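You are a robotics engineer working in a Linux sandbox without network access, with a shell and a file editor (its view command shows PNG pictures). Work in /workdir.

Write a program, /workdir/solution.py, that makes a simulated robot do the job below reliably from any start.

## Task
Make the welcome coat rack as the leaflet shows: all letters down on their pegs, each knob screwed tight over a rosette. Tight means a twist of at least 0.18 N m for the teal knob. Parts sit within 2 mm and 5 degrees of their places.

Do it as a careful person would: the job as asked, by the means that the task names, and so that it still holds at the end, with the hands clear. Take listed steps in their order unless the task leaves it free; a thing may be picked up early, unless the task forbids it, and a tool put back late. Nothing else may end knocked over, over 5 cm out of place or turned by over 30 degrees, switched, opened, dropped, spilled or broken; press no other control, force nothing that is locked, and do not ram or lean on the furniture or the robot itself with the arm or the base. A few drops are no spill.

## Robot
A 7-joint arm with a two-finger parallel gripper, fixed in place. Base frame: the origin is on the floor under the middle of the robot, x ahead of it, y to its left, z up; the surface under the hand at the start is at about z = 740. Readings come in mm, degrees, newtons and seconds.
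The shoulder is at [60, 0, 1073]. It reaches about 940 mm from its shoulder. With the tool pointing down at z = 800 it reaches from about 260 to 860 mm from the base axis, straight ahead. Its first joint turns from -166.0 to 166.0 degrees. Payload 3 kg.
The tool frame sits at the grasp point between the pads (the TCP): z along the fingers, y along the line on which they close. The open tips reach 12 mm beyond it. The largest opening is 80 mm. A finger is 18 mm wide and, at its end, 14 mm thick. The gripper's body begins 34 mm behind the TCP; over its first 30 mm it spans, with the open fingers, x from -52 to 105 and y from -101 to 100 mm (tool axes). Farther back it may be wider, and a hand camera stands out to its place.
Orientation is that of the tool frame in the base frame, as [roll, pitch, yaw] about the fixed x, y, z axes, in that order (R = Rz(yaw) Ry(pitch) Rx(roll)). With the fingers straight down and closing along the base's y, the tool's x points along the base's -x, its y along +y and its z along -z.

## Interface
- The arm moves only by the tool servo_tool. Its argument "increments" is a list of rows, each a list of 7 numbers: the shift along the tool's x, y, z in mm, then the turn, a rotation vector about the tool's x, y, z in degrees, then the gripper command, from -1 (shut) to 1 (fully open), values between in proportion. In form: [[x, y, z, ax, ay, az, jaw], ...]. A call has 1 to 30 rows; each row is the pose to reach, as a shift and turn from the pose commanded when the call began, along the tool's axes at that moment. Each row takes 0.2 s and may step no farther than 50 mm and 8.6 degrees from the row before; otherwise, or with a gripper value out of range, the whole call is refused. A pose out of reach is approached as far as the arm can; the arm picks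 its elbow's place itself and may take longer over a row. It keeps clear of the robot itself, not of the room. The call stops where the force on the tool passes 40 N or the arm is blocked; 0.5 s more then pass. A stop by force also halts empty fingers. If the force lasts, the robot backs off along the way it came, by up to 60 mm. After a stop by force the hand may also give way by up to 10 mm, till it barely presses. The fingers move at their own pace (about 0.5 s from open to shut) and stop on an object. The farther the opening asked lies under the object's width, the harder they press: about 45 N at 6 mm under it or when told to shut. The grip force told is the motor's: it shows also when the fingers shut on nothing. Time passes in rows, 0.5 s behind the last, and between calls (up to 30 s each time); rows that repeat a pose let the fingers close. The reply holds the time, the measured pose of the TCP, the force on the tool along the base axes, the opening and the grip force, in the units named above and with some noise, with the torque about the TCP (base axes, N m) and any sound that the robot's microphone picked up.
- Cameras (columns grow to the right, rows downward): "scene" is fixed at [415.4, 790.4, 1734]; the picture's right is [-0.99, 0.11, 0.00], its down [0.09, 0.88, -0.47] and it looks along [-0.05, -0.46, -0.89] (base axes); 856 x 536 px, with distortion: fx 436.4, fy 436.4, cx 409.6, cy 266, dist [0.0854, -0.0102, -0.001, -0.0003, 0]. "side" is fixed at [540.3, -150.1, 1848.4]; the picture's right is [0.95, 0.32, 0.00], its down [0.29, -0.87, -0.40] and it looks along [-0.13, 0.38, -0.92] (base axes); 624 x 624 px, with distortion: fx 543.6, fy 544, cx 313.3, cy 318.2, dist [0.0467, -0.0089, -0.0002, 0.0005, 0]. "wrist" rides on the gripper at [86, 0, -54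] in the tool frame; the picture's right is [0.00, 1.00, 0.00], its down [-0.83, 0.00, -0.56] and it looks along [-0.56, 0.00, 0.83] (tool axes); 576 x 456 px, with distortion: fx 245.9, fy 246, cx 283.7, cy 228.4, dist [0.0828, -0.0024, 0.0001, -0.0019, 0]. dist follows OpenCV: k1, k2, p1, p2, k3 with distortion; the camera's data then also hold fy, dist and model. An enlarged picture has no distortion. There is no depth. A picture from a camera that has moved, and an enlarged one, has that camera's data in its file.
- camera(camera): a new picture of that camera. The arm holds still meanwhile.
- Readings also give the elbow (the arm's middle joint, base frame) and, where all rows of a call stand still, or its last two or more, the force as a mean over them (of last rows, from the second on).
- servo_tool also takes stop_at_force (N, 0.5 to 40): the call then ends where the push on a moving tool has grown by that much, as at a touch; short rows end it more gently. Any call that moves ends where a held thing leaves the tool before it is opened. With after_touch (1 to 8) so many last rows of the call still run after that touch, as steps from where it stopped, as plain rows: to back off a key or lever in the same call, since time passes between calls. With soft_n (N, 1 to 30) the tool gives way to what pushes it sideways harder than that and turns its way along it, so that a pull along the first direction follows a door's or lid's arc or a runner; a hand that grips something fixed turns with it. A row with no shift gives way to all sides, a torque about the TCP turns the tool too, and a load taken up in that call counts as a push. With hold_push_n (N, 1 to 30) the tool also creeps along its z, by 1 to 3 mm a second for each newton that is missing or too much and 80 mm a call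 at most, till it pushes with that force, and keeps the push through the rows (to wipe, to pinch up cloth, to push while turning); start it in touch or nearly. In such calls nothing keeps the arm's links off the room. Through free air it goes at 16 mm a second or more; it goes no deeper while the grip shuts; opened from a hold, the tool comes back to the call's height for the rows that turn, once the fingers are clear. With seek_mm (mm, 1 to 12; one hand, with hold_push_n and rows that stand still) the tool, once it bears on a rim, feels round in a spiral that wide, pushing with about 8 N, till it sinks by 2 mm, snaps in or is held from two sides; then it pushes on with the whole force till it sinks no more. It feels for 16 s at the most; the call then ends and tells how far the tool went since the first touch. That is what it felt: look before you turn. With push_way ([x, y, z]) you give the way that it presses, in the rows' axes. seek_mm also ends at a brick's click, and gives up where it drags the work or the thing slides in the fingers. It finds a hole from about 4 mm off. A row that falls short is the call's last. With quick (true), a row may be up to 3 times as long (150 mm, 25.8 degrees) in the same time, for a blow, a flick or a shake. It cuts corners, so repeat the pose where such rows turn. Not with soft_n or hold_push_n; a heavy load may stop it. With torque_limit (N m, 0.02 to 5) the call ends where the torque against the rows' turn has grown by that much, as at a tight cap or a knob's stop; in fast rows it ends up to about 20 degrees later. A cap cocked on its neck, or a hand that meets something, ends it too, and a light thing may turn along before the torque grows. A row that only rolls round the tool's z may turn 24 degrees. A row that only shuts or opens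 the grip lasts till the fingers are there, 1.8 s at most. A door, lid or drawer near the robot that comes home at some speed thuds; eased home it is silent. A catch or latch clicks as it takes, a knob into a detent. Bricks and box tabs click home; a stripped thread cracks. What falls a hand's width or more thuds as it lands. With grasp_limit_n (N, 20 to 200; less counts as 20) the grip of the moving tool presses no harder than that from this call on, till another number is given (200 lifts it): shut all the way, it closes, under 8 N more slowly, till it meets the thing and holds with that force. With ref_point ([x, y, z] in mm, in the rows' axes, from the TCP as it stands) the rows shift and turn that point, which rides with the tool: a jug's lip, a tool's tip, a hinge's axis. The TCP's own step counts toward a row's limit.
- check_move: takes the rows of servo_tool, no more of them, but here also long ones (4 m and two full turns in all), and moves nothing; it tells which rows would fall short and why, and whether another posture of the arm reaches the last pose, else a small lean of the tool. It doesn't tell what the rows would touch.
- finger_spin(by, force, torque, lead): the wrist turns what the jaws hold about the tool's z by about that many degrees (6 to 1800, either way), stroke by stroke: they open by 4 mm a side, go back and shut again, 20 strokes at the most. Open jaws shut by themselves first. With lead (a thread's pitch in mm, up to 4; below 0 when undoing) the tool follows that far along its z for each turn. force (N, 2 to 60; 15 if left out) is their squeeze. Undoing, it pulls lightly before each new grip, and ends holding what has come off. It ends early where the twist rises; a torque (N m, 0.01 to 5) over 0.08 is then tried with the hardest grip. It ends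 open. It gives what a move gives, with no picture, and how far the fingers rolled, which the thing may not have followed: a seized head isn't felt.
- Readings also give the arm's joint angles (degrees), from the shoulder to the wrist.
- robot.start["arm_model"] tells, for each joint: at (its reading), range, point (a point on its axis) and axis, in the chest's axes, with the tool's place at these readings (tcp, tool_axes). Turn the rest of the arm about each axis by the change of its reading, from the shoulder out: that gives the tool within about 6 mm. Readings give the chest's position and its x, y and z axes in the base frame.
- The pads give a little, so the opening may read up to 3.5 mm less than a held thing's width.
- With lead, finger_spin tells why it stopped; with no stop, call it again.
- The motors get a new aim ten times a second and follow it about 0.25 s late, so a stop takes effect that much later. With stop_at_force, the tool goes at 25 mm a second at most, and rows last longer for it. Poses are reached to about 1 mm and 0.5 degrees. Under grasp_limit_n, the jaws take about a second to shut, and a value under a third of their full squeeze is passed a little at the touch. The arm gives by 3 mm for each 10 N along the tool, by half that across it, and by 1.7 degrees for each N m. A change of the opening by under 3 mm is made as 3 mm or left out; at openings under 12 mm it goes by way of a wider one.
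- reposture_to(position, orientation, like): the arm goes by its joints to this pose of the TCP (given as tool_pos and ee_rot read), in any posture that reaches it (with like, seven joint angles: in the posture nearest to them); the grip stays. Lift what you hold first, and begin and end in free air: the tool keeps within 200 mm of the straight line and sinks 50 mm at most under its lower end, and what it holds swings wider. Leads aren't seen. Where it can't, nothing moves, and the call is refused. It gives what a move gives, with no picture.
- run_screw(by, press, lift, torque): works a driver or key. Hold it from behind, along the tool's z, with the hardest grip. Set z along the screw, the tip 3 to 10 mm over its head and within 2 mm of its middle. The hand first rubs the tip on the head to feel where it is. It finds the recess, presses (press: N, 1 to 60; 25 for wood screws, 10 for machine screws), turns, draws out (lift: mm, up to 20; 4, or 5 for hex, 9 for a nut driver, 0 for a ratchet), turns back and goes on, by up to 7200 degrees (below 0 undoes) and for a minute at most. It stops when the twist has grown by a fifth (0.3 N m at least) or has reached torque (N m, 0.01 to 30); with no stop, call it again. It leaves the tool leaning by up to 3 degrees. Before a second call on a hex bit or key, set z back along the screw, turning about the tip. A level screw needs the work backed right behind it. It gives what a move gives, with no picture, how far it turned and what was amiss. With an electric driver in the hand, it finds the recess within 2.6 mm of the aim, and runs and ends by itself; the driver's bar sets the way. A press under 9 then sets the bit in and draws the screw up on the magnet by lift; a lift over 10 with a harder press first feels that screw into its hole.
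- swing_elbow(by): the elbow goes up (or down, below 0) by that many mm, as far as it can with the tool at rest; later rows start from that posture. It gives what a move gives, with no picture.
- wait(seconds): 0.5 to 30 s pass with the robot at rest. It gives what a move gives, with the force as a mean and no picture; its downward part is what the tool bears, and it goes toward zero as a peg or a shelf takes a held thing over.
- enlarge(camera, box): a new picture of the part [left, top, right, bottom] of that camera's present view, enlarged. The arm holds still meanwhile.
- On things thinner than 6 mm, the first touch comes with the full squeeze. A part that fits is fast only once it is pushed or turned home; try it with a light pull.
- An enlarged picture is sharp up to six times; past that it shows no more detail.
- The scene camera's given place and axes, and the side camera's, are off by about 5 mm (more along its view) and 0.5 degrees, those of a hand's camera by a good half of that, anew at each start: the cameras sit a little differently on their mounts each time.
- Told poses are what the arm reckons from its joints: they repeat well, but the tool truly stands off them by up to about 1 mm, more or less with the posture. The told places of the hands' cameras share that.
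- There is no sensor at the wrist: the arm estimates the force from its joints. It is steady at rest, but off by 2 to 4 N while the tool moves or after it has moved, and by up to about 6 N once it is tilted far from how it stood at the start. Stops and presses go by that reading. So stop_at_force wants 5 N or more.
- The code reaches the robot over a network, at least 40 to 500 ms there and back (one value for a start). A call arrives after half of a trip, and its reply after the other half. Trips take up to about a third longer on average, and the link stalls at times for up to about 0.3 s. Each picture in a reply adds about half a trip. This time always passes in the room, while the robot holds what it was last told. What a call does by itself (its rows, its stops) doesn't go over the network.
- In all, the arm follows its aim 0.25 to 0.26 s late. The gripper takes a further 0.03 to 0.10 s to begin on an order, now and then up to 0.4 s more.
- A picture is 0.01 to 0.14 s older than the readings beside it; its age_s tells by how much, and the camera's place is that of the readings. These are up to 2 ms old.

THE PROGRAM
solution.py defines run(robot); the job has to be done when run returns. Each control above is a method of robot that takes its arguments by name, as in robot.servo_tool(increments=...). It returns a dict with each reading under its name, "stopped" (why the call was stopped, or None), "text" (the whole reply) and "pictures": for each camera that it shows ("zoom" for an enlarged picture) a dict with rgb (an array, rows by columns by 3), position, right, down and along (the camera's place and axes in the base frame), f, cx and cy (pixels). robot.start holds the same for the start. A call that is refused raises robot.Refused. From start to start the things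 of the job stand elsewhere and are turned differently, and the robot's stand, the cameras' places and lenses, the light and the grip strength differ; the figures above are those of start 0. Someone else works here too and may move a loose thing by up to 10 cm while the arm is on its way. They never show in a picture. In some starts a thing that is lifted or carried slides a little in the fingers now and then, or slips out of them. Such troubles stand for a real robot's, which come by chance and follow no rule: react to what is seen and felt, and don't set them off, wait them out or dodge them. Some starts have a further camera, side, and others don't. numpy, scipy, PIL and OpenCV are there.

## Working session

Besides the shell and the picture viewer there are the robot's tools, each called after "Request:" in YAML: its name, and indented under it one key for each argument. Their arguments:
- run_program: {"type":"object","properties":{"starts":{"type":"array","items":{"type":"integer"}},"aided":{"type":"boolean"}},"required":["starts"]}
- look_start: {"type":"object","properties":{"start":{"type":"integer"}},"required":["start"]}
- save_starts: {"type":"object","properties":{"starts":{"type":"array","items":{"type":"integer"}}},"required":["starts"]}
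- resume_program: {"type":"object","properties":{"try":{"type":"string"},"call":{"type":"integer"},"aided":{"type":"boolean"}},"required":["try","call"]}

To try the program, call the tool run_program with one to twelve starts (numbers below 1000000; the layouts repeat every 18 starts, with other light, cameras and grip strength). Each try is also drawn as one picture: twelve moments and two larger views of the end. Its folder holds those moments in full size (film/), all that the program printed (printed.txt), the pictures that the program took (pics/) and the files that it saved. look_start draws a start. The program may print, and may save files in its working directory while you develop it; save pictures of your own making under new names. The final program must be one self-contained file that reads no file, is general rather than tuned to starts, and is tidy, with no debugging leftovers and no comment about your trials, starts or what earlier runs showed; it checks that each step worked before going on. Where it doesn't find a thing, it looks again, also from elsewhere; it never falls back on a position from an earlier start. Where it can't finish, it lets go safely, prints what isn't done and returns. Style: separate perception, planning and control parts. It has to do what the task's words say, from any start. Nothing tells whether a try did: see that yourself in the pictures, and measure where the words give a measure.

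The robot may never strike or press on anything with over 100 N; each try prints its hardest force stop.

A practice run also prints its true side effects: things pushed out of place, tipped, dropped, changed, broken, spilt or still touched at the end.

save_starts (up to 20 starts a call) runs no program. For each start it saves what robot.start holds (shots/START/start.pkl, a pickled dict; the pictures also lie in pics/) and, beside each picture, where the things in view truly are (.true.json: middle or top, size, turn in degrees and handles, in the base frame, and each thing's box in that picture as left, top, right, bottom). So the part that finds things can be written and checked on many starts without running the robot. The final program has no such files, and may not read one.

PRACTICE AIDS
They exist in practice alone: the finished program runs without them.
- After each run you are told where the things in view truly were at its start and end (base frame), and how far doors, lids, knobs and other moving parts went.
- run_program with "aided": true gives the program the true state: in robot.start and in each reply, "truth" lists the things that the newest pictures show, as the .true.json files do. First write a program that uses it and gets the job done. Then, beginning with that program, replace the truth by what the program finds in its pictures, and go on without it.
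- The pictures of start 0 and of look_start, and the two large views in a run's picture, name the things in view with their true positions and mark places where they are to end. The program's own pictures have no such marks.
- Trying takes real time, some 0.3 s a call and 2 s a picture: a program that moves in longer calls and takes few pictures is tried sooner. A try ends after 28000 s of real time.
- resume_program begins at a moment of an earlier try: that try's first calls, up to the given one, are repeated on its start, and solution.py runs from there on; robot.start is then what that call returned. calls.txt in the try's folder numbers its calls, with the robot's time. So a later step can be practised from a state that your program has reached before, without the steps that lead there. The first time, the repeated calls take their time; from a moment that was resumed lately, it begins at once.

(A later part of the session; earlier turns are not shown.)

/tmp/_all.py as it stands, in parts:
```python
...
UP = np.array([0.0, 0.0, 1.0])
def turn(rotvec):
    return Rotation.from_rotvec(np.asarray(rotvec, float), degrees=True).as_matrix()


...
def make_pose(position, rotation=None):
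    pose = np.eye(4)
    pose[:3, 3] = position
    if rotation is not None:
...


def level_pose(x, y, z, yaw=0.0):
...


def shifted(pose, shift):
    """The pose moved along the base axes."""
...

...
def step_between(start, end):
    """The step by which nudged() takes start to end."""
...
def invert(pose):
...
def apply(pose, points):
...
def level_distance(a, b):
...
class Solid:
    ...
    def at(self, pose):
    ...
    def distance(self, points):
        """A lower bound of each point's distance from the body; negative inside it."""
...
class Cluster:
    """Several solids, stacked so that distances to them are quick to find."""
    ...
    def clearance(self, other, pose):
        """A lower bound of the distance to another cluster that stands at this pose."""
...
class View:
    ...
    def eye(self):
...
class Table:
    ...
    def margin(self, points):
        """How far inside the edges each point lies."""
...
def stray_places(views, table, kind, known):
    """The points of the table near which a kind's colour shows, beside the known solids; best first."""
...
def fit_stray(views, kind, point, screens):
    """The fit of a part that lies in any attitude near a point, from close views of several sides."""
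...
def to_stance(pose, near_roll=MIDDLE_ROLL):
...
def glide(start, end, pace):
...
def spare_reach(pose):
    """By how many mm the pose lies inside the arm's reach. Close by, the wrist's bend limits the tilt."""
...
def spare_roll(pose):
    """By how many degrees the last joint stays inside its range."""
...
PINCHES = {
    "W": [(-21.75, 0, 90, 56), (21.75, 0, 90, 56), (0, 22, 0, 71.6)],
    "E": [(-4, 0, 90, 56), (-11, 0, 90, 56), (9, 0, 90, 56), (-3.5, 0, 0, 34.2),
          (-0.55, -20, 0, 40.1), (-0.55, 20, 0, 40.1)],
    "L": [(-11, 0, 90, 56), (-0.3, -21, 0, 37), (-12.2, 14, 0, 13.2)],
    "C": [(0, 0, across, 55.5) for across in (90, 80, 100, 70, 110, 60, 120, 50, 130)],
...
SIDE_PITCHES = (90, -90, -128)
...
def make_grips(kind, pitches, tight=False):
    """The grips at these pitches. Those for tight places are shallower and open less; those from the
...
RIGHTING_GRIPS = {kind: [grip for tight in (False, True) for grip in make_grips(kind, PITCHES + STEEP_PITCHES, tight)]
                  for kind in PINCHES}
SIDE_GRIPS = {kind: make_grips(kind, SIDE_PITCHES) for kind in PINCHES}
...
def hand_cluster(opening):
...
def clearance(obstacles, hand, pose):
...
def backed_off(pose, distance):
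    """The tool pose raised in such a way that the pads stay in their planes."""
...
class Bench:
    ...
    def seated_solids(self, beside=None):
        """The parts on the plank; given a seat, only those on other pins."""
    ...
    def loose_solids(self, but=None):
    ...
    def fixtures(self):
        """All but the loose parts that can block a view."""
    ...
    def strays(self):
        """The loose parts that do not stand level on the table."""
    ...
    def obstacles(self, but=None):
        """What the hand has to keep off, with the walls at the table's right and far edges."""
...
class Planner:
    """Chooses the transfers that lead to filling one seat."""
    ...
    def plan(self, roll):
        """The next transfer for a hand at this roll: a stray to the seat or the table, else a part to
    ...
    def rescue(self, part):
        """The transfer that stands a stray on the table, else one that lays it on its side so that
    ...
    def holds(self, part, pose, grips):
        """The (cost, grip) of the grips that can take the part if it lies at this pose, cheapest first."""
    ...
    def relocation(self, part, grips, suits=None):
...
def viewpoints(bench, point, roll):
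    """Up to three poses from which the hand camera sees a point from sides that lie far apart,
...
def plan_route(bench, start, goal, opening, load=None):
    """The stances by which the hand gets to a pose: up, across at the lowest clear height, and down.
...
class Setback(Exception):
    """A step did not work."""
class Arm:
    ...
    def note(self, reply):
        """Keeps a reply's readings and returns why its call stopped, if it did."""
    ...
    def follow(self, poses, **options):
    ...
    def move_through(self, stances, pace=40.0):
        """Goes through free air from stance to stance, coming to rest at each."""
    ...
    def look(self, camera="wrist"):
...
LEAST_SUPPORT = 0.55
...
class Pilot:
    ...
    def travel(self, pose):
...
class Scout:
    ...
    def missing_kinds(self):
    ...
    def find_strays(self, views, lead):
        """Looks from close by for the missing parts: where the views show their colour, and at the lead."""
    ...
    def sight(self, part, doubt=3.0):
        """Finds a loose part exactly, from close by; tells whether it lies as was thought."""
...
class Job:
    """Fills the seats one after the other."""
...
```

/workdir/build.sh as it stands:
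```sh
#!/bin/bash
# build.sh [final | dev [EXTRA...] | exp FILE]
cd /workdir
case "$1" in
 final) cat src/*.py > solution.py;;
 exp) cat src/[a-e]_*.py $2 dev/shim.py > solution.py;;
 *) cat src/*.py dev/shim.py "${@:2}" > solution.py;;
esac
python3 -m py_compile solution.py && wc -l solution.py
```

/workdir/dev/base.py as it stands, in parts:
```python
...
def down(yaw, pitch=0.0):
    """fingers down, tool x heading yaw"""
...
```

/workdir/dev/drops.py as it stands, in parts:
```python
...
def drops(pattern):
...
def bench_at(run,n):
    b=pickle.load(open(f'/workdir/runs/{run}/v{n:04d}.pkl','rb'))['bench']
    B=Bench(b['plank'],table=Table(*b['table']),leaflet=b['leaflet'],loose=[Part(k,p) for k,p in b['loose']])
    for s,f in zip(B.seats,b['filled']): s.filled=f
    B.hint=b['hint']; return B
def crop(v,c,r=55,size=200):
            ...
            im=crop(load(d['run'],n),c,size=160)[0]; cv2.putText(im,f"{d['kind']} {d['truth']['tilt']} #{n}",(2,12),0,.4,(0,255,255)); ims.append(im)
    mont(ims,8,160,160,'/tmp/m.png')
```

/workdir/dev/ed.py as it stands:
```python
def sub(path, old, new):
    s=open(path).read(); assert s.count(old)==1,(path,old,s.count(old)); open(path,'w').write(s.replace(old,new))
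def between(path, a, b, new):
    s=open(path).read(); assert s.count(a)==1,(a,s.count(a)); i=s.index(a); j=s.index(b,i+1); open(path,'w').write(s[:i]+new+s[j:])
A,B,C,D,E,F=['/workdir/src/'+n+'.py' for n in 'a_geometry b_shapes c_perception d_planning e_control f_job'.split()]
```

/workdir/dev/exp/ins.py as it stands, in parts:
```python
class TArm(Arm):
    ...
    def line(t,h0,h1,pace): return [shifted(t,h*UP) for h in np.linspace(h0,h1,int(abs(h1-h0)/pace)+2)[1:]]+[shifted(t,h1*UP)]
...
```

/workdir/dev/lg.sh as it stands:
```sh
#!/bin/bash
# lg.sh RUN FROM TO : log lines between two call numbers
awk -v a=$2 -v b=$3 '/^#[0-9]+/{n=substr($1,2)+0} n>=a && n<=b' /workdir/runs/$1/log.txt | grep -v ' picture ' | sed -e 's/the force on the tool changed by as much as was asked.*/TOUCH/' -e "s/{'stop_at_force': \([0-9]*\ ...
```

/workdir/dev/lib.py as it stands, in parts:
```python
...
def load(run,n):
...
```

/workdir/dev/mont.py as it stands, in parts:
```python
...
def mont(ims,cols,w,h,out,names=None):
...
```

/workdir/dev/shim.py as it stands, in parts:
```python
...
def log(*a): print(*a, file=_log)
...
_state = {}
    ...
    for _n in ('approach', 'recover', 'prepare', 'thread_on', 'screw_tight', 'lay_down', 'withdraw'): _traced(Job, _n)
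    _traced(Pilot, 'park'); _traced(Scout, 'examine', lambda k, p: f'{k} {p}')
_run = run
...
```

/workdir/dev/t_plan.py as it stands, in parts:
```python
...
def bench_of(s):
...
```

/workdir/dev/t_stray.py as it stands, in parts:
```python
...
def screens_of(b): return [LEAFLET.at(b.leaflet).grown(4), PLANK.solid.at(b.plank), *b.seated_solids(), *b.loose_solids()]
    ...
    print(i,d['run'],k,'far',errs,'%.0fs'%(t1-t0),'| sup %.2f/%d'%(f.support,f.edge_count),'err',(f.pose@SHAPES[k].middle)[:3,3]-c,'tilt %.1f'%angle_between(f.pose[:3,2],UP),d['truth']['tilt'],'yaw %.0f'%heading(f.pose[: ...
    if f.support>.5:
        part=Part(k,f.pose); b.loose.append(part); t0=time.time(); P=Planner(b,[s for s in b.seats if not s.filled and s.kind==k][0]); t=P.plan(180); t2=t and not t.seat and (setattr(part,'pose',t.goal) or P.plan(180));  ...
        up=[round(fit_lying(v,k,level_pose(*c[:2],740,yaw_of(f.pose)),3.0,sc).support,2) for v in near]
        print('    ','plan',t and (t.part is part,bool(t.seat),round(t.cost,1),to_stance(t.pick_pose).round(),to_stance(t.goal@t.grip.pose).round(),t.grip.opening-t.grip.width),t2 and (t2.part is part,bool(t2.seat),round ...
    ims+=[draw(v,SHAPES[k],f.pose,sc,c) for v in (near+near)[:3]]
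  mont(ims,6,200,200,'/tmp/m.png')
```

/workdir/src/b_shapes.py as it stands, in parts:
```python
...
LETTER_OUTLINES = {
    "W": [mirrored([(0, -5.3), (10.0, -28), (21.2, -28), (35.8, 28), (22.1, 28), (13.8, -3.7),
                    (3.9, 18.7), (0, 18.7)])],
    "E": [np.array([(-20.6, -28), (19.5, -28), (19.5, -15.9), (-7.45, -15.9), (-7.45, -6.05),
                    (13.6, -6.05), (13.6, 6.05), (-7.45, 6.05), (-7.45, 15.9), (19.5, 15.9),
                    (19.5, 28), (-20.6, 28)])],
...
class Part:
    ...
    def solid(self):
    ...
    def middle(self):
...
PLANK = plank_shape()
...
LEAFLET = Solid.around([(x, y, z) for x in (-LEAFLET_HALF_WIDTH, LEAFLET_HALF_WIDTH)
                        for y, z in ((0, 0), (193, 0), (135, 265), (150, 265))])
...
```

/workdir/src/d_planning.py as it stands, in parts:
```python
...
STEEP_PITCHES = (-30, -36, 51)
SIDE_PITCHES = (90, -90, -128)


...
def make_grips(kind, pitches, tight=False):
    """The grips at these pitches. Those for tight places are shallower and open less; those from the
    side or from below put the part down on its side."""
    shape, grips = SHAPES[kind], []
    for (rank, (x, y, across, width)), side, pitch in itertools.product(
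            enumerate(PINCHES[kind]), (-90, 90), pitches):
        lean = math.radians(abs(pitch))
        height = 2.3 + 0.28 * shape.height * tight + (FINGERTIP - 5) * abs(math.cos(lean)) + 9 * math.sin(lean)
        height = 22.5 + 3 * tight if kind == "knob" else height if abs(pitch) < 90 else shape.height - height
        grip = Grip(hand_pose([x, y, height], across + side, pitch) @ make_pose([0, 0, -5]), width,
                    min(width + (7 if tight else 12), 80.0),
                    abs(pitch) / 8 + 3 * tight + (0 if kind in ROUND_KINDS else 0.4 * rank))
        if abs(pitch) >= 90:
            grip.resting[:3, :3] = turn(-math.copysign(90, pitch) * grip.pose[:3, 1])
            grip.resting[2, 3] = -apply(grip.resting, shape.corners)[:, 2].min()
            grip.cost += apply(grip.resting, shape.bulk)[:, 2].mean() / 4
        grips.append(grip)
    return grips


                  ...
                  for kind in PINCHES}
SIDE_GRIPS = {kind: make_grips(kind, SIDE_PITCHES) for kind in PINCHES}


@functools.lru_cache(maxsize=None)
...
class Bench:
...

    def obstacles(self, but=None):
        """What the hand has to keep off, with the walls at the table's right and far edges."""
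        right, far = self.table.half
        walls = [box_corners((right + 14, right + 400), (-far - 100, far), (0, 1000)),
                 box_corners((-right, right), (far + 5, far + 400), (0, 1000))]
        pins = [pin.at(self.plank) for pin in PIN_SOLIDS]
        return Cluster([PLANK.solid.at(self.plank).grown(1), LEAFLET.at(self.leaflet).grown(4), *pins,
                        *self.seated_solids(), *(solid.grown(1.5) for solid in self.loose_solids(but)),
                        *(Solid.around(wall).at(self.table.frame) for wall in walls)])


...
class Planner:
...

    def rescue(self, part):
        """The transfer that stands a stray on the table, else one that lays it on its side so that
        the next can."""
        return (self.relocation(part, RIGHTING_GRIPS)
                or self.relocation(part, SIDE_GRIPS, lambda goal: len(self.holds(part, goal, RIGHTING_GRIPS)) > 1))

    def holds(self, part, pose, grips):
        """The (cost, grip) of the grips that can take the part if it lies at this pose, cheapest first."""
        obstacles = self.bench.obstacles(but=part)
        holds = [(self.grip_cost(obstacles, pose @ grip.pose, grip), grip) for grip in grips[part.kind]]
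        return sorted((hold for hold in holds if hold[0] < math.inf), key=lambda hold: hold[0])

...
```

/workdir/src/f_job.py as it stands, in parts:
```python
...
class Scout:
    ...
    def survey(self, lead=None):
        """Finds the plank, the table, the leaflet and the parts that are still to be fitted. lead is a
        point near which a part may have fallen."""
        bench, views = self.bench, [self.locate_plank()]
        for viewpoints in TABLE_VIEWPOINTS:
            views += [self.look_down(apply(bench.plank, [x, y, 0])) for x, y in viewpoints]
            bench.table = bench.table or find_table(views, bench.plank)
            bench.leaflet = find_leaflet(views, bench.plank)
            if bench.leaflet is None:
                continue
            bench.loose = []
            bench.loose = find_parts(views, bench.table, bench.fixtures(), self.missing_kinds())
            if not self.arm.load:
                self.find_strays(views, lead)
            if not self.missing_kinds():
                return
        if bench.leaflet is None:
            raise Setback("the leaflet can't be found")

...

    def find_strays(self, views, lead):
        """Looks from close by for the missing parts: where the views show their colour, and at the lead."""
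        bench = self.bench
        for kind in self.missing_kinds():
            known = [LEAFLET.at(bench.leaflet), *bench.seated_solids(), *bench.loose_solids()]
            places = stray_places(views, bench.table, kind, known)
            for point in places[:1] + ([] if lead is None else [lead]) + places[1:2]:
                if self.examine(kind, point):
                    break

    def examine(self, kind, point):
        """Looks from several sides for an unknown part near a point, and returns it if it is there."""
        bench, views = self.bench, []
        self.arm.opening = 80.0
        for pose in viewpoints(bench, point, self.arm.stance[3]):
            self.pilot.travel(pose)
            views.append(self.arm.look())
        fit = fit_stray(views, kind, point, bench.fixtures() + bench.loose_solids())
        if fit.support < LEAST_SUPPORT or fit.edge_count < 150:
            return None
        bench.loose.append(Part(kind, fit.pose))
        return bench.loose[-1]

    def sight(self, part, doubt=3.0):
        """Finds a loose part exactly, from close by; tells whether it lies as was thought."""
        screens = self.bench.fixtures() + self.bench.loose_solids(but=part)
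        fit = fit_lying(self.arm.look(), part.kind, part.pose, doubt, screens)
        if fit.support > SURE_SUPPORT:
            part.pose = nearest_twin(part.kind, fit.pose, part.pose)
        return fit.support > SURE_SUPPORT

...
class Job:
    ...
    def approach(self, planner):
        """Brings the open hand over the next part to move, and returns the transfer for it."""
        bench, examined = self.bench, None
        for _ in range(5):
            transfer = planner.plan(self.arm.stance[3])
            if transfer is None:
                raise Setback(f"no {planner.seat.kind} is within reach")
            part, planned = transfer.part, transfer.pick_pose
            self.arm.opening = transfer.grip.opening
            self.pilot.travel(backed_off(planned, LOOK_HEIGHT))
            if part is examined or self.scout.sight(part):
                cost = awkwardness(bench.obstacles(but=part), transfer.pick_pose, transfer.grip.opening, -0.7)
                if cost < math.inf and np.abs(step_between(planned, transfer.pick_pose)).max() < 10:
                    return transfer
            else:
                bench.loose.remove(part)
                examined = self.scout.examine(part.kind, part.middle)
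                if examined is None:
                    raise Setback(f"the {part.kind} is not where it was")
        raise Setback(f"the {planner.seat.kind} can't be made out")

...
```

```bash
cd /workdir/dev && cat > t_why.py <<'E'
from t_stray import *
def table(b,k,pose,grips,n=4):
    ob=b.obstacles(); rows=[]
    for g in grips:
        p=pose@g.pose; h=hand_cluster(g.opening)
        v=(spare_reach(p),spare_roll(p),apply(p,h.corners)[:,2].min()-740,min(clearance(ob,h,backed_off(p,r)) for r in (0,42)))
        rows.append((min(v),v,to_stance(p).round(),g.pose[:3,3].round(),g.opening,g))
    rows.sort(key=lambda r:-r[0])
    for r in rows[:n]: print('  ',np.round(r[1],1),*r[2:-1])
    return rows[0][-1]
if __name__=='__main__':
  D=drops(sys.argv[1])
  for i in map(int,sys.argv[2:]):
    d=D[i]; c=np.array(d['truth']['centre']); b=bench_at(d['run'],d['near'][0]); sc=screens_of(b); k=d['kind']
    f=fit_stray([load(d['run'],n) for n in d['near']],k,c,sc)
    print(k,apply(invert(b.plank),c),'margin',b.table.margin(c),f.pose[:3,3])
    table(b,k,f.pose,RIGHTING_GRIPS[k]); print(' side'); g=table(b,k,f.pose,SIDE_GRIPS[k])
    if Part(k,f.pose).tilt>120:
      for yaw in (0,90,180,270):
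        goal=shifted(b.plank@level_pose(-330,-50,0,yaw),-22*UP)@g.resting; print(' put',yaw); table(b,k,goal,[g]); table(b,k,goal,RIGHTING_GRIPS[k],2)
E
python3 t_why.py '019*' 4 8
```

```text
knob [255.21 -35.71  -3.47] margin 165.83287285038716 [615.61 113.62 776.68]
   [-453.2   32.7 -206.8  -49.7] [612. 113. 751. 180.  -3. 129.] [-4.  1. 26.] 48.1
   [-453.2   32.7 -209.8  -46.7] [612. 113. 748. 180.  -3. 129.] [-4.  1. 29.] 43.1
   [-454.1  -50.4 -206.2  -50. ] [612. 114. 751. 170.  -3. 129.] [-4.  0. 26.] 48.1
   [-454.1  -50.4 -209.2  -47. ] [612. 114. 748. 170.  -3. 129.] [-4.  0. 29.] 43.1
 side
   [147.5  72.3   2.   -5.6] [617. 110. 757. 103.  -1. -53.] [ 1.  4. 19.] 48.1
   [57.8 95.4  1.8 -9. ] [619. 112. 757. 143.  -1. -52.] [ 3.  2. 19.] 48.1
   [ 43.3 101.9   1.8  -9.2] [619. 113. 757. 153.  -1. -52.] [ 4.  1. 19.] 48.1
   [174.2  67.1   1.9 -10.6] [617. 110. 757.  93.  -0. -53.] [ 1.  4. 19.] 48.1
 put 0
   [172.6  64.7   2.2  13. ] [174. 509. 763. 308.   0.  38.] [ 1.  4. 19.] 48.1
   [46.4 24.   1.2 51.8] [166. 505. 762. 127.  -0.  39.] [ 1.  4. 29.] 43.1
   [46.1 24.3  1.2 49.9] [168. 506. 762. 127.  -0.  39.] [ 1.  4. 26.] 48.1
 put 90
   [158.6   2.6   2.6  48.7] [200. 500. 762. 401.   0.  38.] [ 1.  4. 19.] 48.1
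   [  1.2 124.1   0.5 -13.1] [204. 491. 762. 221.  -0.  39.] [ 1.  4. 29.] 43.1
   [  1.4 124.4   0.5 -13.1] [203. 494. 762. 221.  -0.  39.] [ 1.  4. 26.] 48.1
 put 180
   [46.6 29.2  2.9 21.8] [209. 525. 762. 131.  -0.  38.] [ 1.  4. 19.] 48.1
   [90.3 88.3  4.6  1.3] [216. 528. 761. 132.  -0. -54.] [ 1.  3. 27.] 48.1
   [87.9 88.4  4.6  1.3] [218. 530. 761. 132.  -0. -54.] [ 1.  3. 30.] 43.1
 put 270
   [ 11.7 129.7   2.4 -13.1] [183. 535. 762. 218.  -0.  38.] [ 1.  4. 19.] 48.1
   [ 64.4 145.2   5.1  95.1] [179. 544. 761. 218.  -0. -54.] [ 1.  3. 30.] 43.1
   [ 67.1 145.3   5.1  91.4] [180. 541. 761. 218.  -0. -54.] [ 1.  3. 27.] 48.1
rosette [400.65 -31.13 -18.45] margin 76.6801911531524 [720.81  83.79 750.28]
   [-389.9   38.8 -222.3  -23.7] [717.  82. 730. 190.   3. 128.] [ 3.  3. 20.] 54.1
   [-390.    38.8 -219.5  -25.9] [717.  82. 733. 190.   3. 128.] [ 3.  3. 17.] 59.1
   [-397.8  -34.4 -224.5  -28.2] [717.  84. 730. 161.   4. 128.] [ 1.  4. 20.] 54.1
   [-398.   -34.4 -221.7  -26.3] [717.  84. 733. 161.   4. 128.] [ 1.  4. 17.] 59.1
 side
   [ 23.4 164.3   1.3  -4.7] [722.  88. 757. 248.  -1. -54.] [-4.  1. -7.] 59.1
   [ 64.6 134.6   1.4 -14.7] [718.  87. 757. 308.  -2. -52.] [-1.  4. -7.] 59.1
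   [105.5 149.7   1.6 -18.8] [720.  88. 757. 278.  -1. -53.] [-3.  3. -7.] 59.1
   [-30.9 115.1   1.4 -23.1] [717.  85. 757. 338.  -2. -51.] [ 1.  4. -7.] 59.1
 put 0
   [71.9  0.8  5.9 75.1] [188. 595. 767. 402.   0.  38.] [-4.  1. -7.] 59.1
   [ 47.6 124.1   5.4 -17.2] [201. 574. 767. 224.  -0.  39.] [-4.  1. 17.] 59.1
   [ 47.3 123.8   5.4 -17.2] [202. 571. 767. 224.  -0.  39.] [-4.  1. 20.] 54.1
 put 90
   [69.3 31.6  7.5 37.4] [186. 585. 767. 132.   0.  38.] [-4.  1. -7.] 59.1
   [23.4 88.7  8.4  7.3] [207. 597. 765. 134.   0. -54.] [-3.  1. 18.] 59.1
   [21.1 88.8  8.4  7.3] [210. 599. 765. 134.   0. -54.] [-3.  1. 21.] 54.1
 put 180
   [ 52.8 126.1   7.2 -15.4] [196. 582. 767. 223.  -0.  38.] [-4.  1. -7.] 59.1
   [ 13.1 148.5   8.5  84.8] [183. 604. 765. 222.  -1. -54.] [-3.  1. 18.] 59.1
   [ 10.8 148.4   8.5  88.1] [182. 606. 765. 221.  -1. -54.] [-3.  1. 21.] 54.1
 put 270
   [79.4 62.3  5.7 19. ] [198. 592. 767. 313.  -0.  38.] [-4.  1. -7.] 59.1
   [  6.6 135.8   9.7  46.6] [174. 578. 766. 311.  -0. -54.] [-3.  1. 21.] 54.1
   [  6.4 135.7   9.7  44.3] [177. 580. 766. 311.  -0. -54.] [-3.  1. 18.] 59.1
```

```bash
cd /workdir/dev && python3 - <<'E'
from ed import *
sub(D,'SIDE_PITCHES = (90, -90, -128)\n','SIDE_PITCHES = (90, -90, -128, -130)\nUNDERSIDE_PITCHES = (180, 160, -160)\n')
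sub(D,'''Those for tight places are shallower and open less; those from the
    side or from below put the part down on its side."""''','''Those for tight places are shallower and open less; those from the
    side or from below put the part down on its side or upside down."""''')
sub(D,'turn(-math.copysign(90, pitch) * grip.pose[:3, 1])','turn(-90 * round(pitch / 90) * grip.pose[:3, 1])')
sub(D,'''SIDE_GRIPS = {kind: make_grips(kind, SIDE_PITCHES) for kind in PINCHES}
''','''SIDE_GRIPS = {kind: make_grips(kind, SIDE_PITCHES) for kind in PINCHES}
UNDERSIDE_GRIPS = {kind: make_grips(kind, UNDERSIDE_PITCHES) for kind in PINCHES}
''')
between(D,'    def rescue(self, part):','    def holds(','''    def rescue(self, part):
        """The transfer that stands a stray upright on the table, else one that brings it a step nearer
        to that: onto its side, or out into the open."""
        def open_to(grips):
            return lambda goal: len(self.holds(part, goal, grips)) > 2

        return (self.relocation(part, RIGHTING_GRIPS)
                or self.relocation(part, SIDE_GRIPS, open_to(RIGHTING_GRIPS))
                or self.relocation(part, UNDERSIDE_GRIPS, open_to(SIDE_GRIPS)))

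''')
s=open('t_stray.py').read(); a=s.index('    if f.support>.5:'); b=s.index('    ims+=[draw')
s=s[:a]+'''    if f.support>.5:
        part=Part(k,f.pose); b.loose.append(part); t0=time.time(); P=Planner(b,[s for s in b.seats if not s.filled and s.kind==k][0]); line=[]
        for _ in range(5):
            t=P.plan(180)
            if not t or t.part is not part: line.append('OTHER' if t else 'NONE'); break
            P.tried_poses.append(t.pick_pose); line.append(f'c{t.cost:.0f} {to_stance(t.pick_pose)[3:].round()}>{to_stance(t.goal@t.grip.pose)[3:].round()} d{level_distance(t.goal,part.pose):.0f}'+' SEAT'*bool(t.seat)); part.pose=t.goal
            if t.seat or not b.strays(): break
        print('     ',' | '.join(line),'%.0fs'%(time.time()-t0),flush=True)
'''+s[b:]
open('t_stray.py','w').write(s)
E
python3 t_stray.py '019*' 4 8 12
```

```text
4 019_start3 knob far [4, 299, 160] 1s | sup 0.72/367 err [-0.34 -0.08  0.19] tilt 179.0 180 yaw 11 73.0 4s
      c27 [300.   1.  21.]>[202.  -0.  20.] d60 | c25 [ 72.   0. -52.]>[247.   0.  38.] d60 | c5 [252. -12. -53.]>[229.  -0.  36.] d0 7s
8 019_start4 rosette far [3] 1s | sup 0.67/331 err [-0.24 -0.32  0.37] tilt 178.6 180 yaw -120 -119.0 5s
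      c26 [158.   1.  20.]>[270.   0.  20.] d125 | c22 [239.   0.  20.]>[249.   0.  20.] d35 | c29 [ 69.   0. -52.]>[224.   0.  38.] d90 | c8 [222.   0. -54.]>[221.   0.  36.] d35 5s
12 019_start4 knob far [4, 384, 177] 0s | sup 0.83/376 err [-0.41  0.37  0.01] tilt 179.7 180 yaw 0 -122.0 4s
      c26 [130.  -0. -20.]>[218.  -0. -20.] d60 | c25 [ 49.   0. -52.]>[221.  -0.  38.] d125 | c7 [221.  -0. -54.]>[223.   0.  36.] d0 5s
```

```bash
cd /workdir && cat > dev/exp/slips.py <<'E'

# ---- experiment: let parts fall on their way, and leave the rest to the program
import random as _random
SEED, CHANCE, PACE = 1, {'knob': 1, 'rosette': .67, 'letter': .6}, 22
_thread_on = Job.thread_on
def _thread_on2(self, seat, goal):
    arm, bench, spy = self.arm, self.bench, self.arm.robot
    rnd = _state.setdefault('rnd', _random.Random(int(abs(bench.plank[0, 3])) + SEED)); done = _state.setdefault('dropped', [])
    if seat not in done:
        done.append(seat)
        if rnd.random() < CHANCE.get(seat.kind, CHANCE['letter']):
            hover = 23.3 if seat.kind in LETTER_OUTLINES else 40.5 - seat.place[2]
            stops = [arm.stance] + plan_route(bench, arm.stance, shifted(bench.plank @ goal @ self.grip.pose, hover * UP), self.grip.width, arm.load)
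            legs = [glide(a, b, PACE) for a, b in zip(stops, stops[1:])]
            def near(p):
                q = (p @ arm.load.pose)[:3, 3]
                return PLANK.solid.at(bench.plank).distance(np.r_[q[:2], 750]) < 15 or any(level_distance(p, o.pose) < 45 for o in bench.loose)
            opts = [(i, j) for i, l in enumerate(legs) for j, p in enumerate(l) if near(p)]
            w = [1 / max(1, sum(level_distance(legs[i][j], legs[a][b]) < 20 for a, b in opts)) for i, j in opts]
            i, j = rnd.choices(opts, w)[0]
            arm.move_through(stops[1:i + 1], PACE)
            poses = glide(arm.stance, stops[i + 1], PACE); j = min(j, len(poses) - 1)
            if j > 25: arm.follow(poses[:j - 20]); poses = poses[j - 20:]; j = 20
            rows = [[*step_between(arm.pose, p).tolist(), -1 if k < j else self.grip.opening / 40 - 1] for k, p in enumerate(poses[:j + 2])]
            arm.note(spy.servo_tool(increments=rows)); arm.opening = self.grip.opening; arm.follow([arm.pose] * 3)
            log('FORCED DROP', seat.kind, apply(invert(bench.plank), (arm.pose @ arm.load.pose)[:3, 3])); arm.load = None
            e = Setback('forced drop'); e.seen = 1; _state['drop'] = seat.kind; raise e
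    return _thread_on(self, seat, goal)
Job.thread_on = _thread_on2
_recover = Job.recover
def _recover2(self, planner):
    _recover(self, planner)
    if _state.pop('drop', None): print(f'#{self.arm.robot.n} dropped', planner.seat.kind, [(round(p.tilt), round(p.middle[2])) for p in self.bench.strays()], self.scout.missing_kinds() or '')
Job.recover = _recover2
E
./build.sh dev dev/exp/slips.py
```

```text
1984 solution.py
```

Request:
run_program:
  starts: [3,4,6]
  aided: true

```text
start 3: the program ran to its end; ended at 1697 s after 652 calls; force stops 0; side effects: none; picture: runs/020_start3/film.png
truly, at the start (base frame, mm): blue plank middle [460.0, 318.0, 761.0], turned -45.0 degrees; wooden w letter middle [357.0, 792.0, 748.0], turned -93.0 degrees; wooden e letter middle [143.0, 548.0, 748.0], turned -13.0 degrees; wooden l letter middle [211.0, 512.0, 748.0], turned 143.0 degrees; wooden c letter middle [369.0, 678.0, 748.0], turned 130.0 degrees; wooden o letter middle [261.0, 293.0, 748.0], turned 133.0 degrees; wooden m letter middle [206.0, 383.0, 748.0], turned -54.0 degrees; wooden e letter middle [304.0, 574.0, 748.0], turned 135.0 degrees; gilt rosette middle [680.0, 43.0, 745.0], turned 52.0 degrees; gilt rosette middle [887.0, 144.0, 745.0], turned -143.0 degrees; gilt rosette middle [732.0, 143.0, 745.0], turned 14.0 degrees; teal knob middle [599.0, 31.0, 758.0], turned -157.0 degrees; teal knob middle [505.0, 64.0, 758.0], turned -123.0 degrees; teal knob middle [807.0, 241.0, 758.0], turned -80.0 degrees; coat rack leaflet middle [632.0, 477.0, 873.0], turned -49.0 degrees
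truly, at the end (base frame, mm): blue plank middle [458.0, 316.0, 761.0], turned -45.0 degrees; wooden w letter middle [364.0, 460.0, 770.0], turned -44.0 degrees; wooden e letter middle [411.0, 414.0, 770.0], turned -45.0 degrees; wooden l letter middle [445.0, 380.0, 770.0], turned -45.0 degrees; wooden c letter middle [482.0, 343.0, 770.0], turned -45.0 degrees; wooden o letter middle [524.0, 302.0, 770.0], turned 135.0 degrees; wooden m letter middle [572.0, 254.0, 770.0], turned -45.0 degrees; wooden e letter middle [614.0, 212.0, 770.0], turned -45.0 degrees; gilt rosette middle [430.0, 287.0, 767.0], turned -15.0 degrees; gilt rosette middle [534.0, 185.0, 767.0], turned 135.0 degrees; gilt rosette middle [327.0, 390.0, 767.0], turned -102.0 degrees; teal knob middle [430.0, 287.0, 790.0], turned 172.0 degrees; teal knob middle [327.0, 390.0, 790.0], turned 87.0 degrees; teal knob middle [533.0, 185.0, 790.0], turned 51.0 degrees; coat rack leaflet middle [632.0, 477.0, 873.0], turned -49.0 degrees
#112 dropped L [(0, 786)] 
#238 dropped E [(0, 786)] 
#291 dropped rosette [(0, 783)] 
#349 dropped rosette [(1, 767)] 
#418 dropped rosette [(1, 767)] 
#472 dropped knob [(72, 778)] 
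#540 dropped knob [] 
#621 dropped knob [(0, 791)] 
The coat rack is finished.

start 4: the program ran to its end; ended at 800 s after 407 calls; force stops 0; side effects: none; picture: runs/020_start4/film.png
truly, at the start (base frame, mm): blue plank middle [459.0, 389.0, 761.0], turned -45.0 degrees; wooden w letter middle [212.0, 437.0, 748.0], turned -30.0 degrees; wooden e letter middle [124.0, 646.0, 748.0], turned 159.0 degrees; wooden l letter middle [169.0, 518.0, 748.0], turned -153.0 degrees; wooden c letter middle [200.0, 608.0, 748.0], turned 162.0 degrees; wooden o letter middle [271.0, 781.0, 748.0], turned -49.0 degrees; wooden m letter middle [452.0, 576.0, 748.0], turned -137.0 degrees; wooden e letter middle [349.0, 670.0, 748.0], turned -35.0 degrees; gilt rosette middle [727.0, 63.0, 745.0], turned -119.0 degrees; gilt rosette middle [832.0, 216.0, 745.0], turned -33.0 degrees; gilt rosette middle [487.0, 161.0, 745.0], turned 168.0 degrees; teal knob middle [811.0, 295.0, 758.0], turned -12.0 degrees; teal knob middle [663.0, 100.0, 758.0], turned -105.0 degrees; teal knob middle [628.0, 419.0, 758.0], turned 104.0 degrees
truly, at the end (base frame, mm): blue plank middle [459.0, 389.0, 761.0], turned -45.0 degrees; wooden w letter middle [366.0, 534.0, 770.0], turned -45.0 degrees; wooden e letter middle [615.0, 285.0, 770.0], turned -45.0 degrees; wooden l letter middle [446.0, 453.0, 770.0], turned -46.0 degrees; wooden c letter middle [483.0, 416.0, 770.0], turned -45.0 degrees; wooden o letter middle [525.0, 375.0, 770.0], turned -45.0 degrees; wooden m letter middle [573.0, 327.0, 770.0], turned -45.0 degrees; wooden e letter middle [412.0, 488.0, 770.0], turned -45.0 degrees; gilt rosette middle [329.0, 463.0, 767.0], turned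 -15.0 degrees; gilt rosette middle [431.0, 361.0, 767.0], turned -45.0 degrees; gilt rosette middle [406.0, 311.0, 759.0], turned 149.0 degrees; teal knob middle [811.0, 295.0, 758.0], turned -12.0 degrees; teal knob middle [663.0, 100.0, 758.0], turned -105.0 degrees; teal knob middle [628.0, 419.0, 758.0], turned 104.0 degrees; coat rack leaflet middle [631.0, 631.0, 873.0], turned -47.0 degrees
#101 dropped L [(1, 770)] 
#235 dropped E [(30, 779)] 
#281 dropped rosette [] 
#350 dropped rosette [(21, 775)] 
#365 approach: no rosette is within reach
#380 approach: no rosette is within reach
#393 approach: no rosette is within reach
#406 approach: no rosette is within reach
Stopped: no rosette is within reach.
Not fitted: rosette, knob, knob, knob

start 6: the program ran to its end; ended at 206 s after 93 calls; force stops 0; side effects: none; picture: runs/020_start6/film.png
truly, at the start (base frame, mm): blue plank middle [420.0, 480.0, 761.0], turned -52.0 degrees; wooden w letter middle [310.0, 338.0, 748.0], turned 32.0 degrees; wooden e letter middle [27.0, 673.0, 748.0], turned -107.0 degrees; wooden l letter middle [138.0, 544.0, 748.0], turned -134.0 degrees; wooden c letter middle [253.0, 797.0, 748.0], turned 51.0 degrees; wooden o letter middle [177.0, 846.0, 748.0], turned -74.0 degrees; wooden m letter middle [175.0, 685.0, 748.0], turned 31.0 degrees; wooden e letter middle [117.0, 752.0, 748.0], turned -77.0 degrees; gilt rosette middle [635.0, 250.0, 745.0], turned 109.0 degrees; gilt rosette middle [561.0, 173.0, 745.0], turned 88.0 degrees; gilt rosette middle [693.0, 306.0, 745.0], turned -165.0 degrees; teal knob middle [599.0, 106.0, 758.0], turned 158.0 degrees; teal knob middle [795.0, 279.0, 758.0], turned 139.0 degrees; teal knob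 middle [717.0, 398.0, 758.0], turned -178.0 degrees
truly, at the end (base frame, mm): blue plank middle [420.0, 480.0, 762.0], turned -52.0 degrees; wooden w letter middle [321.0, 446.0, 763.0], turned -15.0 degrees; wooden e letter middle [27.0, 673.0, 748.0], turned -107.0 degrees; wooden l letter middle [138.0, 544.0, 748.0], turned -134.0 degrees; wooden c letter middle [253.0, 797.0, 748.0], turned 51.0 degrees; wooden o letter middle [177.0, 846.0, 748.0], turned -74.0 degrees; wooden m letter middle [175.0, 685.0, 748.0], turned 31.0 degrees; wooden e letter middle [117.0, 752.0, 748.0], turned -77.0 degrees; gilt rosette middle [635.0, 250.0, 745.0], turned 109.0 degrees; gilt rosette middle [561.0, 173.0, 745.0], turned 88.0 degrees; gilt rosette middle [693.0, 306.0, 745.0], turned -165.0 degrees; teal knob middle [599.0, 106.0, 758.0], turned 158.0 degrees; teal knob middle [795.0, 279.0, 758.0], turned 139.0 degrees; teal knob middle [717.0, 398.0, 758.0], turned -178.0 degrees; coat rack leaflet middle [601.0, 662.0, 873.0], turned -47.0 degrees
#53 dropped W [] 
#53 approach: no W is within reach
#66 approach: no W is within reach
#79 approach: no W is within reach
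#92 approach: no W is within reach
Stopped: no W is within reach.
Not fitted: W, E, L, C, O, M, E, rosette, rosette, rosette, knob, knob, knob
```

```bash
cd /workdir; dev/lg.sh 020_start4 325 367 190 | grep -v repos; echo; dev/lg.sh 020_start6 36 55 190 | grep -v repos; cd dev; python3 - <<'E'
from drops import *
ims=[]
for run,c,lo,hi in (('020_start4',[406,311,759],335,366),('020_start6',[321,446,763],38,54)):
    for n in range(lo,hi):
        if os.path.exists(f'/workdir/runs/{run}/v{n:04d}.pkl'):
            v=load(run,n); im=crop(v,np.array(c,float),r=70,size=200)[0]; cv2.putText(im,f'#{n}',(2,12),0,.4,(0,255,255)); ims.append(im)
    print([t for t in v.truth if np.linalg.norm(np.subtract(t['centre'],c))<10])
mont(ims,6,200,200,'/tmp/m.png')
E
```

```text
#325 t617.1 n3  [452.8 353.3 817.8] [179.6 -0.3 -152.1] F [1.1 1.9 1.2] gap 59.4 j [34 23 8 131 -6 26 18]
FORCED DROP rosette [ 20.59 -30.93  41.03]
>> recover 
>> park 
#326 t618.6 n4  [452.1 353.3 900.4] [179.6 -0.1 -152.0] F [0.4 1.4 0.4] gap 59.4 j [32 12 10 132 -3 37 16]
#327 t619.9 n3  [404.0 332.9 900.3] [-179.8 0.0 -149.7] F [0.8 1.1 -0.3] gap 59.4 j [33 5 11 141 -2 34 15]
   fit plank 0.85/789 [ 0.14  6.21  0.85 -0.01  0.06  1.02] at [460.96 389.96 762.85]
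   parts [('knob' 627 418) ('knob' 663 100) ('knob' 810 294) ('rosette' 408 312)]
>> examine rosette [498.53 343.33 740.99]
>> park 
#342 t654.7 n4  [499.2 343.0 899.8] [-179.7 -0.1 158.3] F [0.1 0.1 1.4] gap 80.0 j [38 16 0 125 0 39 60]
#343 t655.9 n2  [498.5 343.5 864.9] [179.6 0.2 157.8] F [-0.4 0.4 0.8] gap 80.0 j [38 20 0 126 0 34 60]
#345 t657.3 n2  [498.5 343.5 865.0] [179.6 0.2 157.8] F [-0.3 0.5 0.9] gap 80.0 j [38 20 0 126 0 34 60]
#346 t661.8 n19  [498.2 343.4 865.2] [179.8 0.0 -81.8] F [-0.8 2.0 -0.2] gap 80.0 j [20 21 18 126 -11 35 -53]
#348 t666.6 n19  [498.7 343.5 865.6] [179.9 -0.2 38.0] F [-0.2 0.7 2.1] gap 80.0 j [-2 26 39 125 -27 38 -162]
#349 t667.7 n2  [498.8 343.4 864.7] [-179.8 0.3 37.9] F [-0.1 0.8 1.7] gap 80.0 j [-2 26 39 125 -26 38 -162]
   stray rosette 0.85/569 [492.06 337.32 775.09] tilt 21.1 yaw 9
>> approach 
#351 t678.3 n25  [490.0 334.5 865.0] [-179.7 21.4 -125.9] F [-1.8 1.5 0.1] gap 59.0 j [22 17 17 141 18 2 -34]
#352 t679.4 n2  [489.4 334.0 825.9] [-179.7 20.8 -125.8] F [-0.7 1.2 -0.5] gap 59.0 j [23 24 16 140 17 -2 -34]
   fit rosette 0.84/187 [ 0.33 -0.05 -0.19 -0.02  0.01 -0.09] at [493.5  338.81 770.32]
   fit rosette 0.84/186 [ 0.32 -0.11 -0.19 -0.02  0.01 -9.92] at [493.5  338.81 770.32]
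   fit rosette 0.81/186 [ 0.3  -0.17 -0.21 -0.01  0.02  9.96] at [493.52 338.81 770.3 ]
>> carry_out rosette seat cost 4.5 from [490. 335. 784. 196.   0.  21.] to [432. 361. 778. 166.  -0.  -0.] width 47.1
#354 t680.9 n2  [489.9 335.3 814.2] [180.0 21.2 -125.9] F [-0.7 0.9 -0.4] gap 59.0 j [21 26 18 139 17 -4 -35]
#355 t683.4 n9 f10 [491.2 334.6 784.1] [-179.6 21.5 -126.2] F [0.0 0.3 0.1] gap 59.0 j [22 31 17 137 16 -8 -35]
#356 t684.9 n3  [490.5 334.6 783.9] [-179.4 21.2 -126.2] F [0.8 0.5 -0.5] gap 45.4 j [23 31 16 137 16 -8 -35]
#357 t686.6 n5  [490.5 334.3 825.7] [-179.4 21.2 -126.2] F [0.6 -0.2 -1.1] gap 45.4 j [23 24 16 140 17 -3 -34]
>> thread_on 
#358 t689.0 n8  [432.1 360.8 826.8] [-179.6 0.2 -150.1] F [0.5 -0.2 0.0] gap 45.4 j [62 21 -17 133 12 27 6]
#359 t690.3 n2  [432.2 360.9 817.1] [-179.8 -0.1 -150.0] F [-0.2 -0.3 0.2] gap 45.4 j [61 22 -16 133 13 26 5]
   fit rosette 0.82/193 [-0.54 -0.12  0.36  0.09 -0.49  0.02] at [432.67 361.19 802.21]
   fit plank 0.95/303 [ 0.01 -0.27 -0.57  0.12 -0.14  0.02] at [460.78 389.76 762.27]
#361 t692.2 n4  [431.4 360.6 800.3] [-179.4 -0.5 -150.5] F [0.5 0.2 1.2] gap 45.4 j [61 25 -15 132 14 25 5]
#362 t698.1 n26 f10 [431.5 361.0 776.4] [-179.7 -0.1 -149.9] F [0.5 -1.1 0.9] gap 45.4 j [59 28 -13 132 16 22 3] stopped in row 25: TOUCH
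#363 t699.6 n3  [431.5 361.0 776.3] [-179.7 -0.1 -149.9] F [0.6 -1.4 0.6] gap 59.4 j [59 28 -13 132 16 22 3]
#364 t701.3 n5  [431.3 360.5 818.6] [-179.7 -0.1 -149.9] F [-0.3 -0.5 0.6] gap 59.4 j [61 22 -15 133 12 26 5]
   fit plank 0.95/368 [-0.25 -0.2   0.06 -0.02  0.1  -0.03] at [460.46 389.79 762.33]
   fit rosette 0.82/198 [ 0.44  0.44 -0.82  0.13 -0.02  0.11] at [432.01 361.11 761.45]
>> fill rosette (145.0 -41.0 0.0)
>> approach 
!! SETBACK no rosette is within reach
>> recover 
>> park 
#366 t703.4 n4  [430.9 361.1 899.8] [-179.7 -0.1 -149.9] F [-0.1 -0.1 1.5] gap 59.4 j [63 11 -18 134 5 36 10]
#367 t704.5 n2  [403.4 333.3 899.9] [-179.7 -0.1 -149.9] F [0.8 -0.1 0.8] gap 59.4 j [63 5 -19 141 2 34 12]

#36 t72.2 n2  [292.2 328.1 817.1] [-179.8 0.1 31.5] F [-0.8 0.5 -1.9] gap 55.4 j [41 9 12 155 -6 16 -152]
#37 t74.3 n7  [309.9 470.4 816.8] [179.8 0.1 -3.3] F [0.3 0.5 -0.2] gap 68.5 j [56 23 6 130 -5 27 -111]
#38 t75.6 n3  [310.0 470.3 816.8] [179.9 0.0 -3.1] F [0.5 0.3 -1.0] gap 68.5 j [56 23 6 130 -5 27 -111]
FORCED DROP W [-44.88 -79.07  37.88]
>> recover 
>> park 
#39 t77.2 n4  [310.0 470.0 900.2] [179.9 0.0 -3.1] F [-0.5 1.5 0.8] gap 68.5 j [54 12 8 131 -3 37 -113]
#40 t78.5 n3  [358.5 432.9 900.2] [179.9 0.0 -9.8] F [0.2 -0.3 -1.0] gap 68.5 j [50 11 5 132 -2 37 -113]
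   fit plank 0.94/480 [-0.77  6.01  1.63  0.03  0.05 -0.02] at [421.72 482.38 763.63]
   parts [('O' 177 847) ('E' 118 752) ('M' 174 686) ('C' 254 800) ('E' 27 674) ('L' 138 546) ('rosette' 561 175) ('knob' 600 107) ('rosette' 636 251) ('knob' 717 399) ('rosette' 694 306) ('k
>> approach 
!! SETBACK no W is within reach
>> recover 
>> park 
[{'name': 'gilt rosette', 'centre': [406.0, 311.0, 759.0], 'size': [48.0, 48.0, 10.0], 'yaw': 149.0, 'tilt': 42, 'foot_top_z': [736.0, 783.0]}]
[{'name': 'wooden w letter', 'centre': [321.0, 446.0, 763.0], 'size': [70.0, 56.0, 16.0], 'yaw': -15.0, 'tilt': 26, 'foot_top_z': [736.0, 789.0]}]
```

View /tmp/m.png

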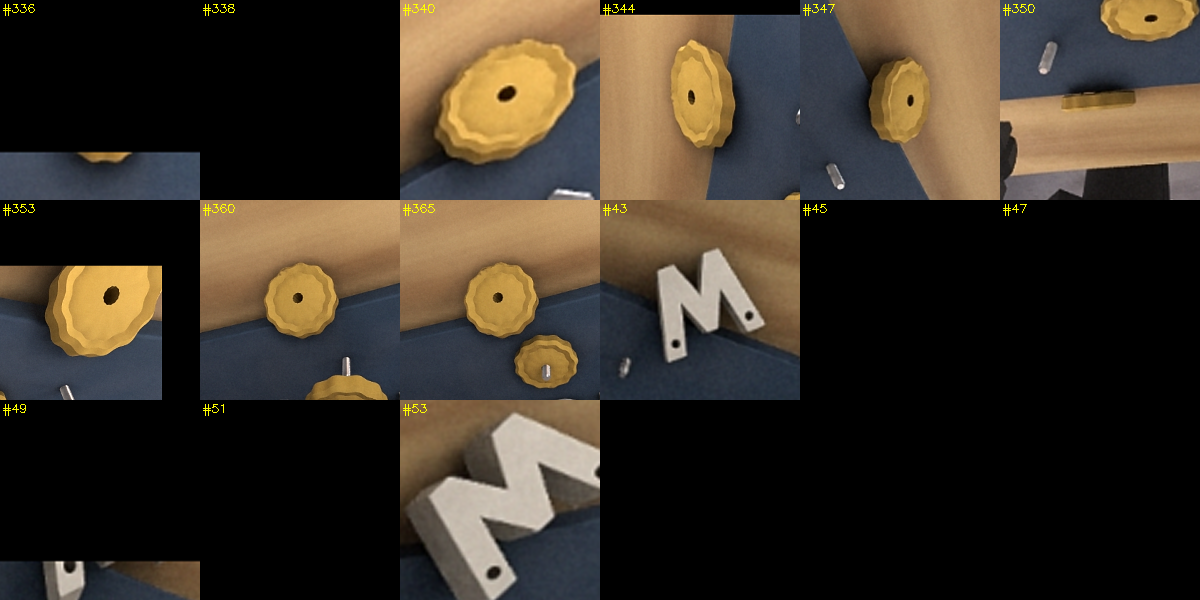

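```bash
cd /workdir/dev && python3 - <<'E'
from ed import *
sub(D,'''    def obstacles(self, but=None):''','''    def crowded_parts(self):
        """The loose parts that lie so close to something that they may be leaning on it."""
        return [part for part in self.loose
                if self.obstacles(but=part).clearance(Cluster([part.solid]), np.eye(4)) < 8]

    def obstacles(self, but=None):''')
sub(F,'''                self.find_strays(views, lead)
''','''                self.find_strays(views, lead)
''')
between(F,'    def find_strays(','    def sight(self','''    def find_strays(self, views, lead):
        """Looks from close by at the parts that may be leaning, and for those that are missing: where
        the views show their colour, and at the lead."""
        bench = self.bench
        for part in bench.crowded_parts():
            self.examine(part)
        for kind in self.missing_kinds():
            known = [LEAFLET.at(bench.leaflet), *bench.seated_solids(), *bench.loose_solids()]
            places = stray_places(views, bench.table, kind, known)
            for point in places[:1] + ([] if lead is None else [lead]) + places[1:2]:
                part = Part(kind, make_pose(point))
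                if self.examine(part):
                    bench.loose.append(part)
                    break

    def examine(self, part):
        """Finds from several sides how a part truly lies; tells whether it is anywhere near."""
        bench, views = self.bench, []
        self.arm.opening = 80.0
        for pose in viewpoints(bench, part.middle, self.arm.stance[3]):
            self.pilot.travel(pose)
            views.append(self.arm.look())
        fit = fit_stray(views, part.kind, part.middle, bench.fixtures() + bench.loose_solids(but=part))
        if found := fit.support > LEAST_SUPPORT and fit.edge_count > 150:
            part.pose = fit.pose
        return found

''')
between(F,'''            else:
                bench.loose.remove(part)''','''        raise Setback(f"the {planner.seat.kind} can't''','''            elif self.scout.examine(part):
                examined = part
            else:
                raise Setback(f"the {part.kind} is not where it was")
''')
s=open('shim.py').read().replace("lambda k, p: f'{k} {p}'","lambda p: f'{p.kind} {p.middle}'"); open('shim.py','w').write(s)
E
python3 - <<'E'
import sys; sys.argv=['x']
from t_plan import *
for s in range(18):
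    b=bench_of(s); print(s,sorted((round(b.obstacles(but=p).clearance(Cluster([p.solid]),np.eye(4))),p.kind) for p in b.loose)[:3],end='; ')
E
cd ..; ./build.sh dev dev/exp/slips.py
```

```text
0 [(25, 'L'), (25, 'O'), (25, 'rosette')]; 1 [(26, 'E'), (26, 'M'), (27, 'E')]; 2 [(23, 'E'), (23, 'W'), (30, 'E')]; 3 [(21, 'M'), (34, 'E'), (40, 'knob')]; 4 [(12, 'M'), (17, 'E'), (17, 'L')]; 5 [(27, 'E'), (27, 'W'), (32, 'rosette')]; 6 [(30, 'rosette'), (30, 'rosette'), (31, 'E')]; 7 [(25, 'W'), (33, 'E'), (33, 'M')]; 8 [(15, 'M'), (22, 'E'), (23, 'rosette')]; 9 [(25, 'E'), (25, 'W'), (29, 'E')]; 10 [(21, 'M'), (28, 'knob'), (32, 'O')]; 11 [(26, 'L'), (26, 'O'), (31, 'M')]; 12 [(17, 'L'), (21, 'M'), (25, 'rosette')]; 13 [(18, 'M'), (25, 'L'), (26, 'rosette')]; 14 [(18, 'E'), (25, 'rosette'), (29, 'rosette')]; 15 [(33, 'C'), (33, 'M'), (35, 'W')]; 16 [(27, 'E'), (34, 'C'), (34, 'M')]; 17 [(18, 'M'), (19, 'rosette'), (19, 'rosette')]; 1992 solution.py
```

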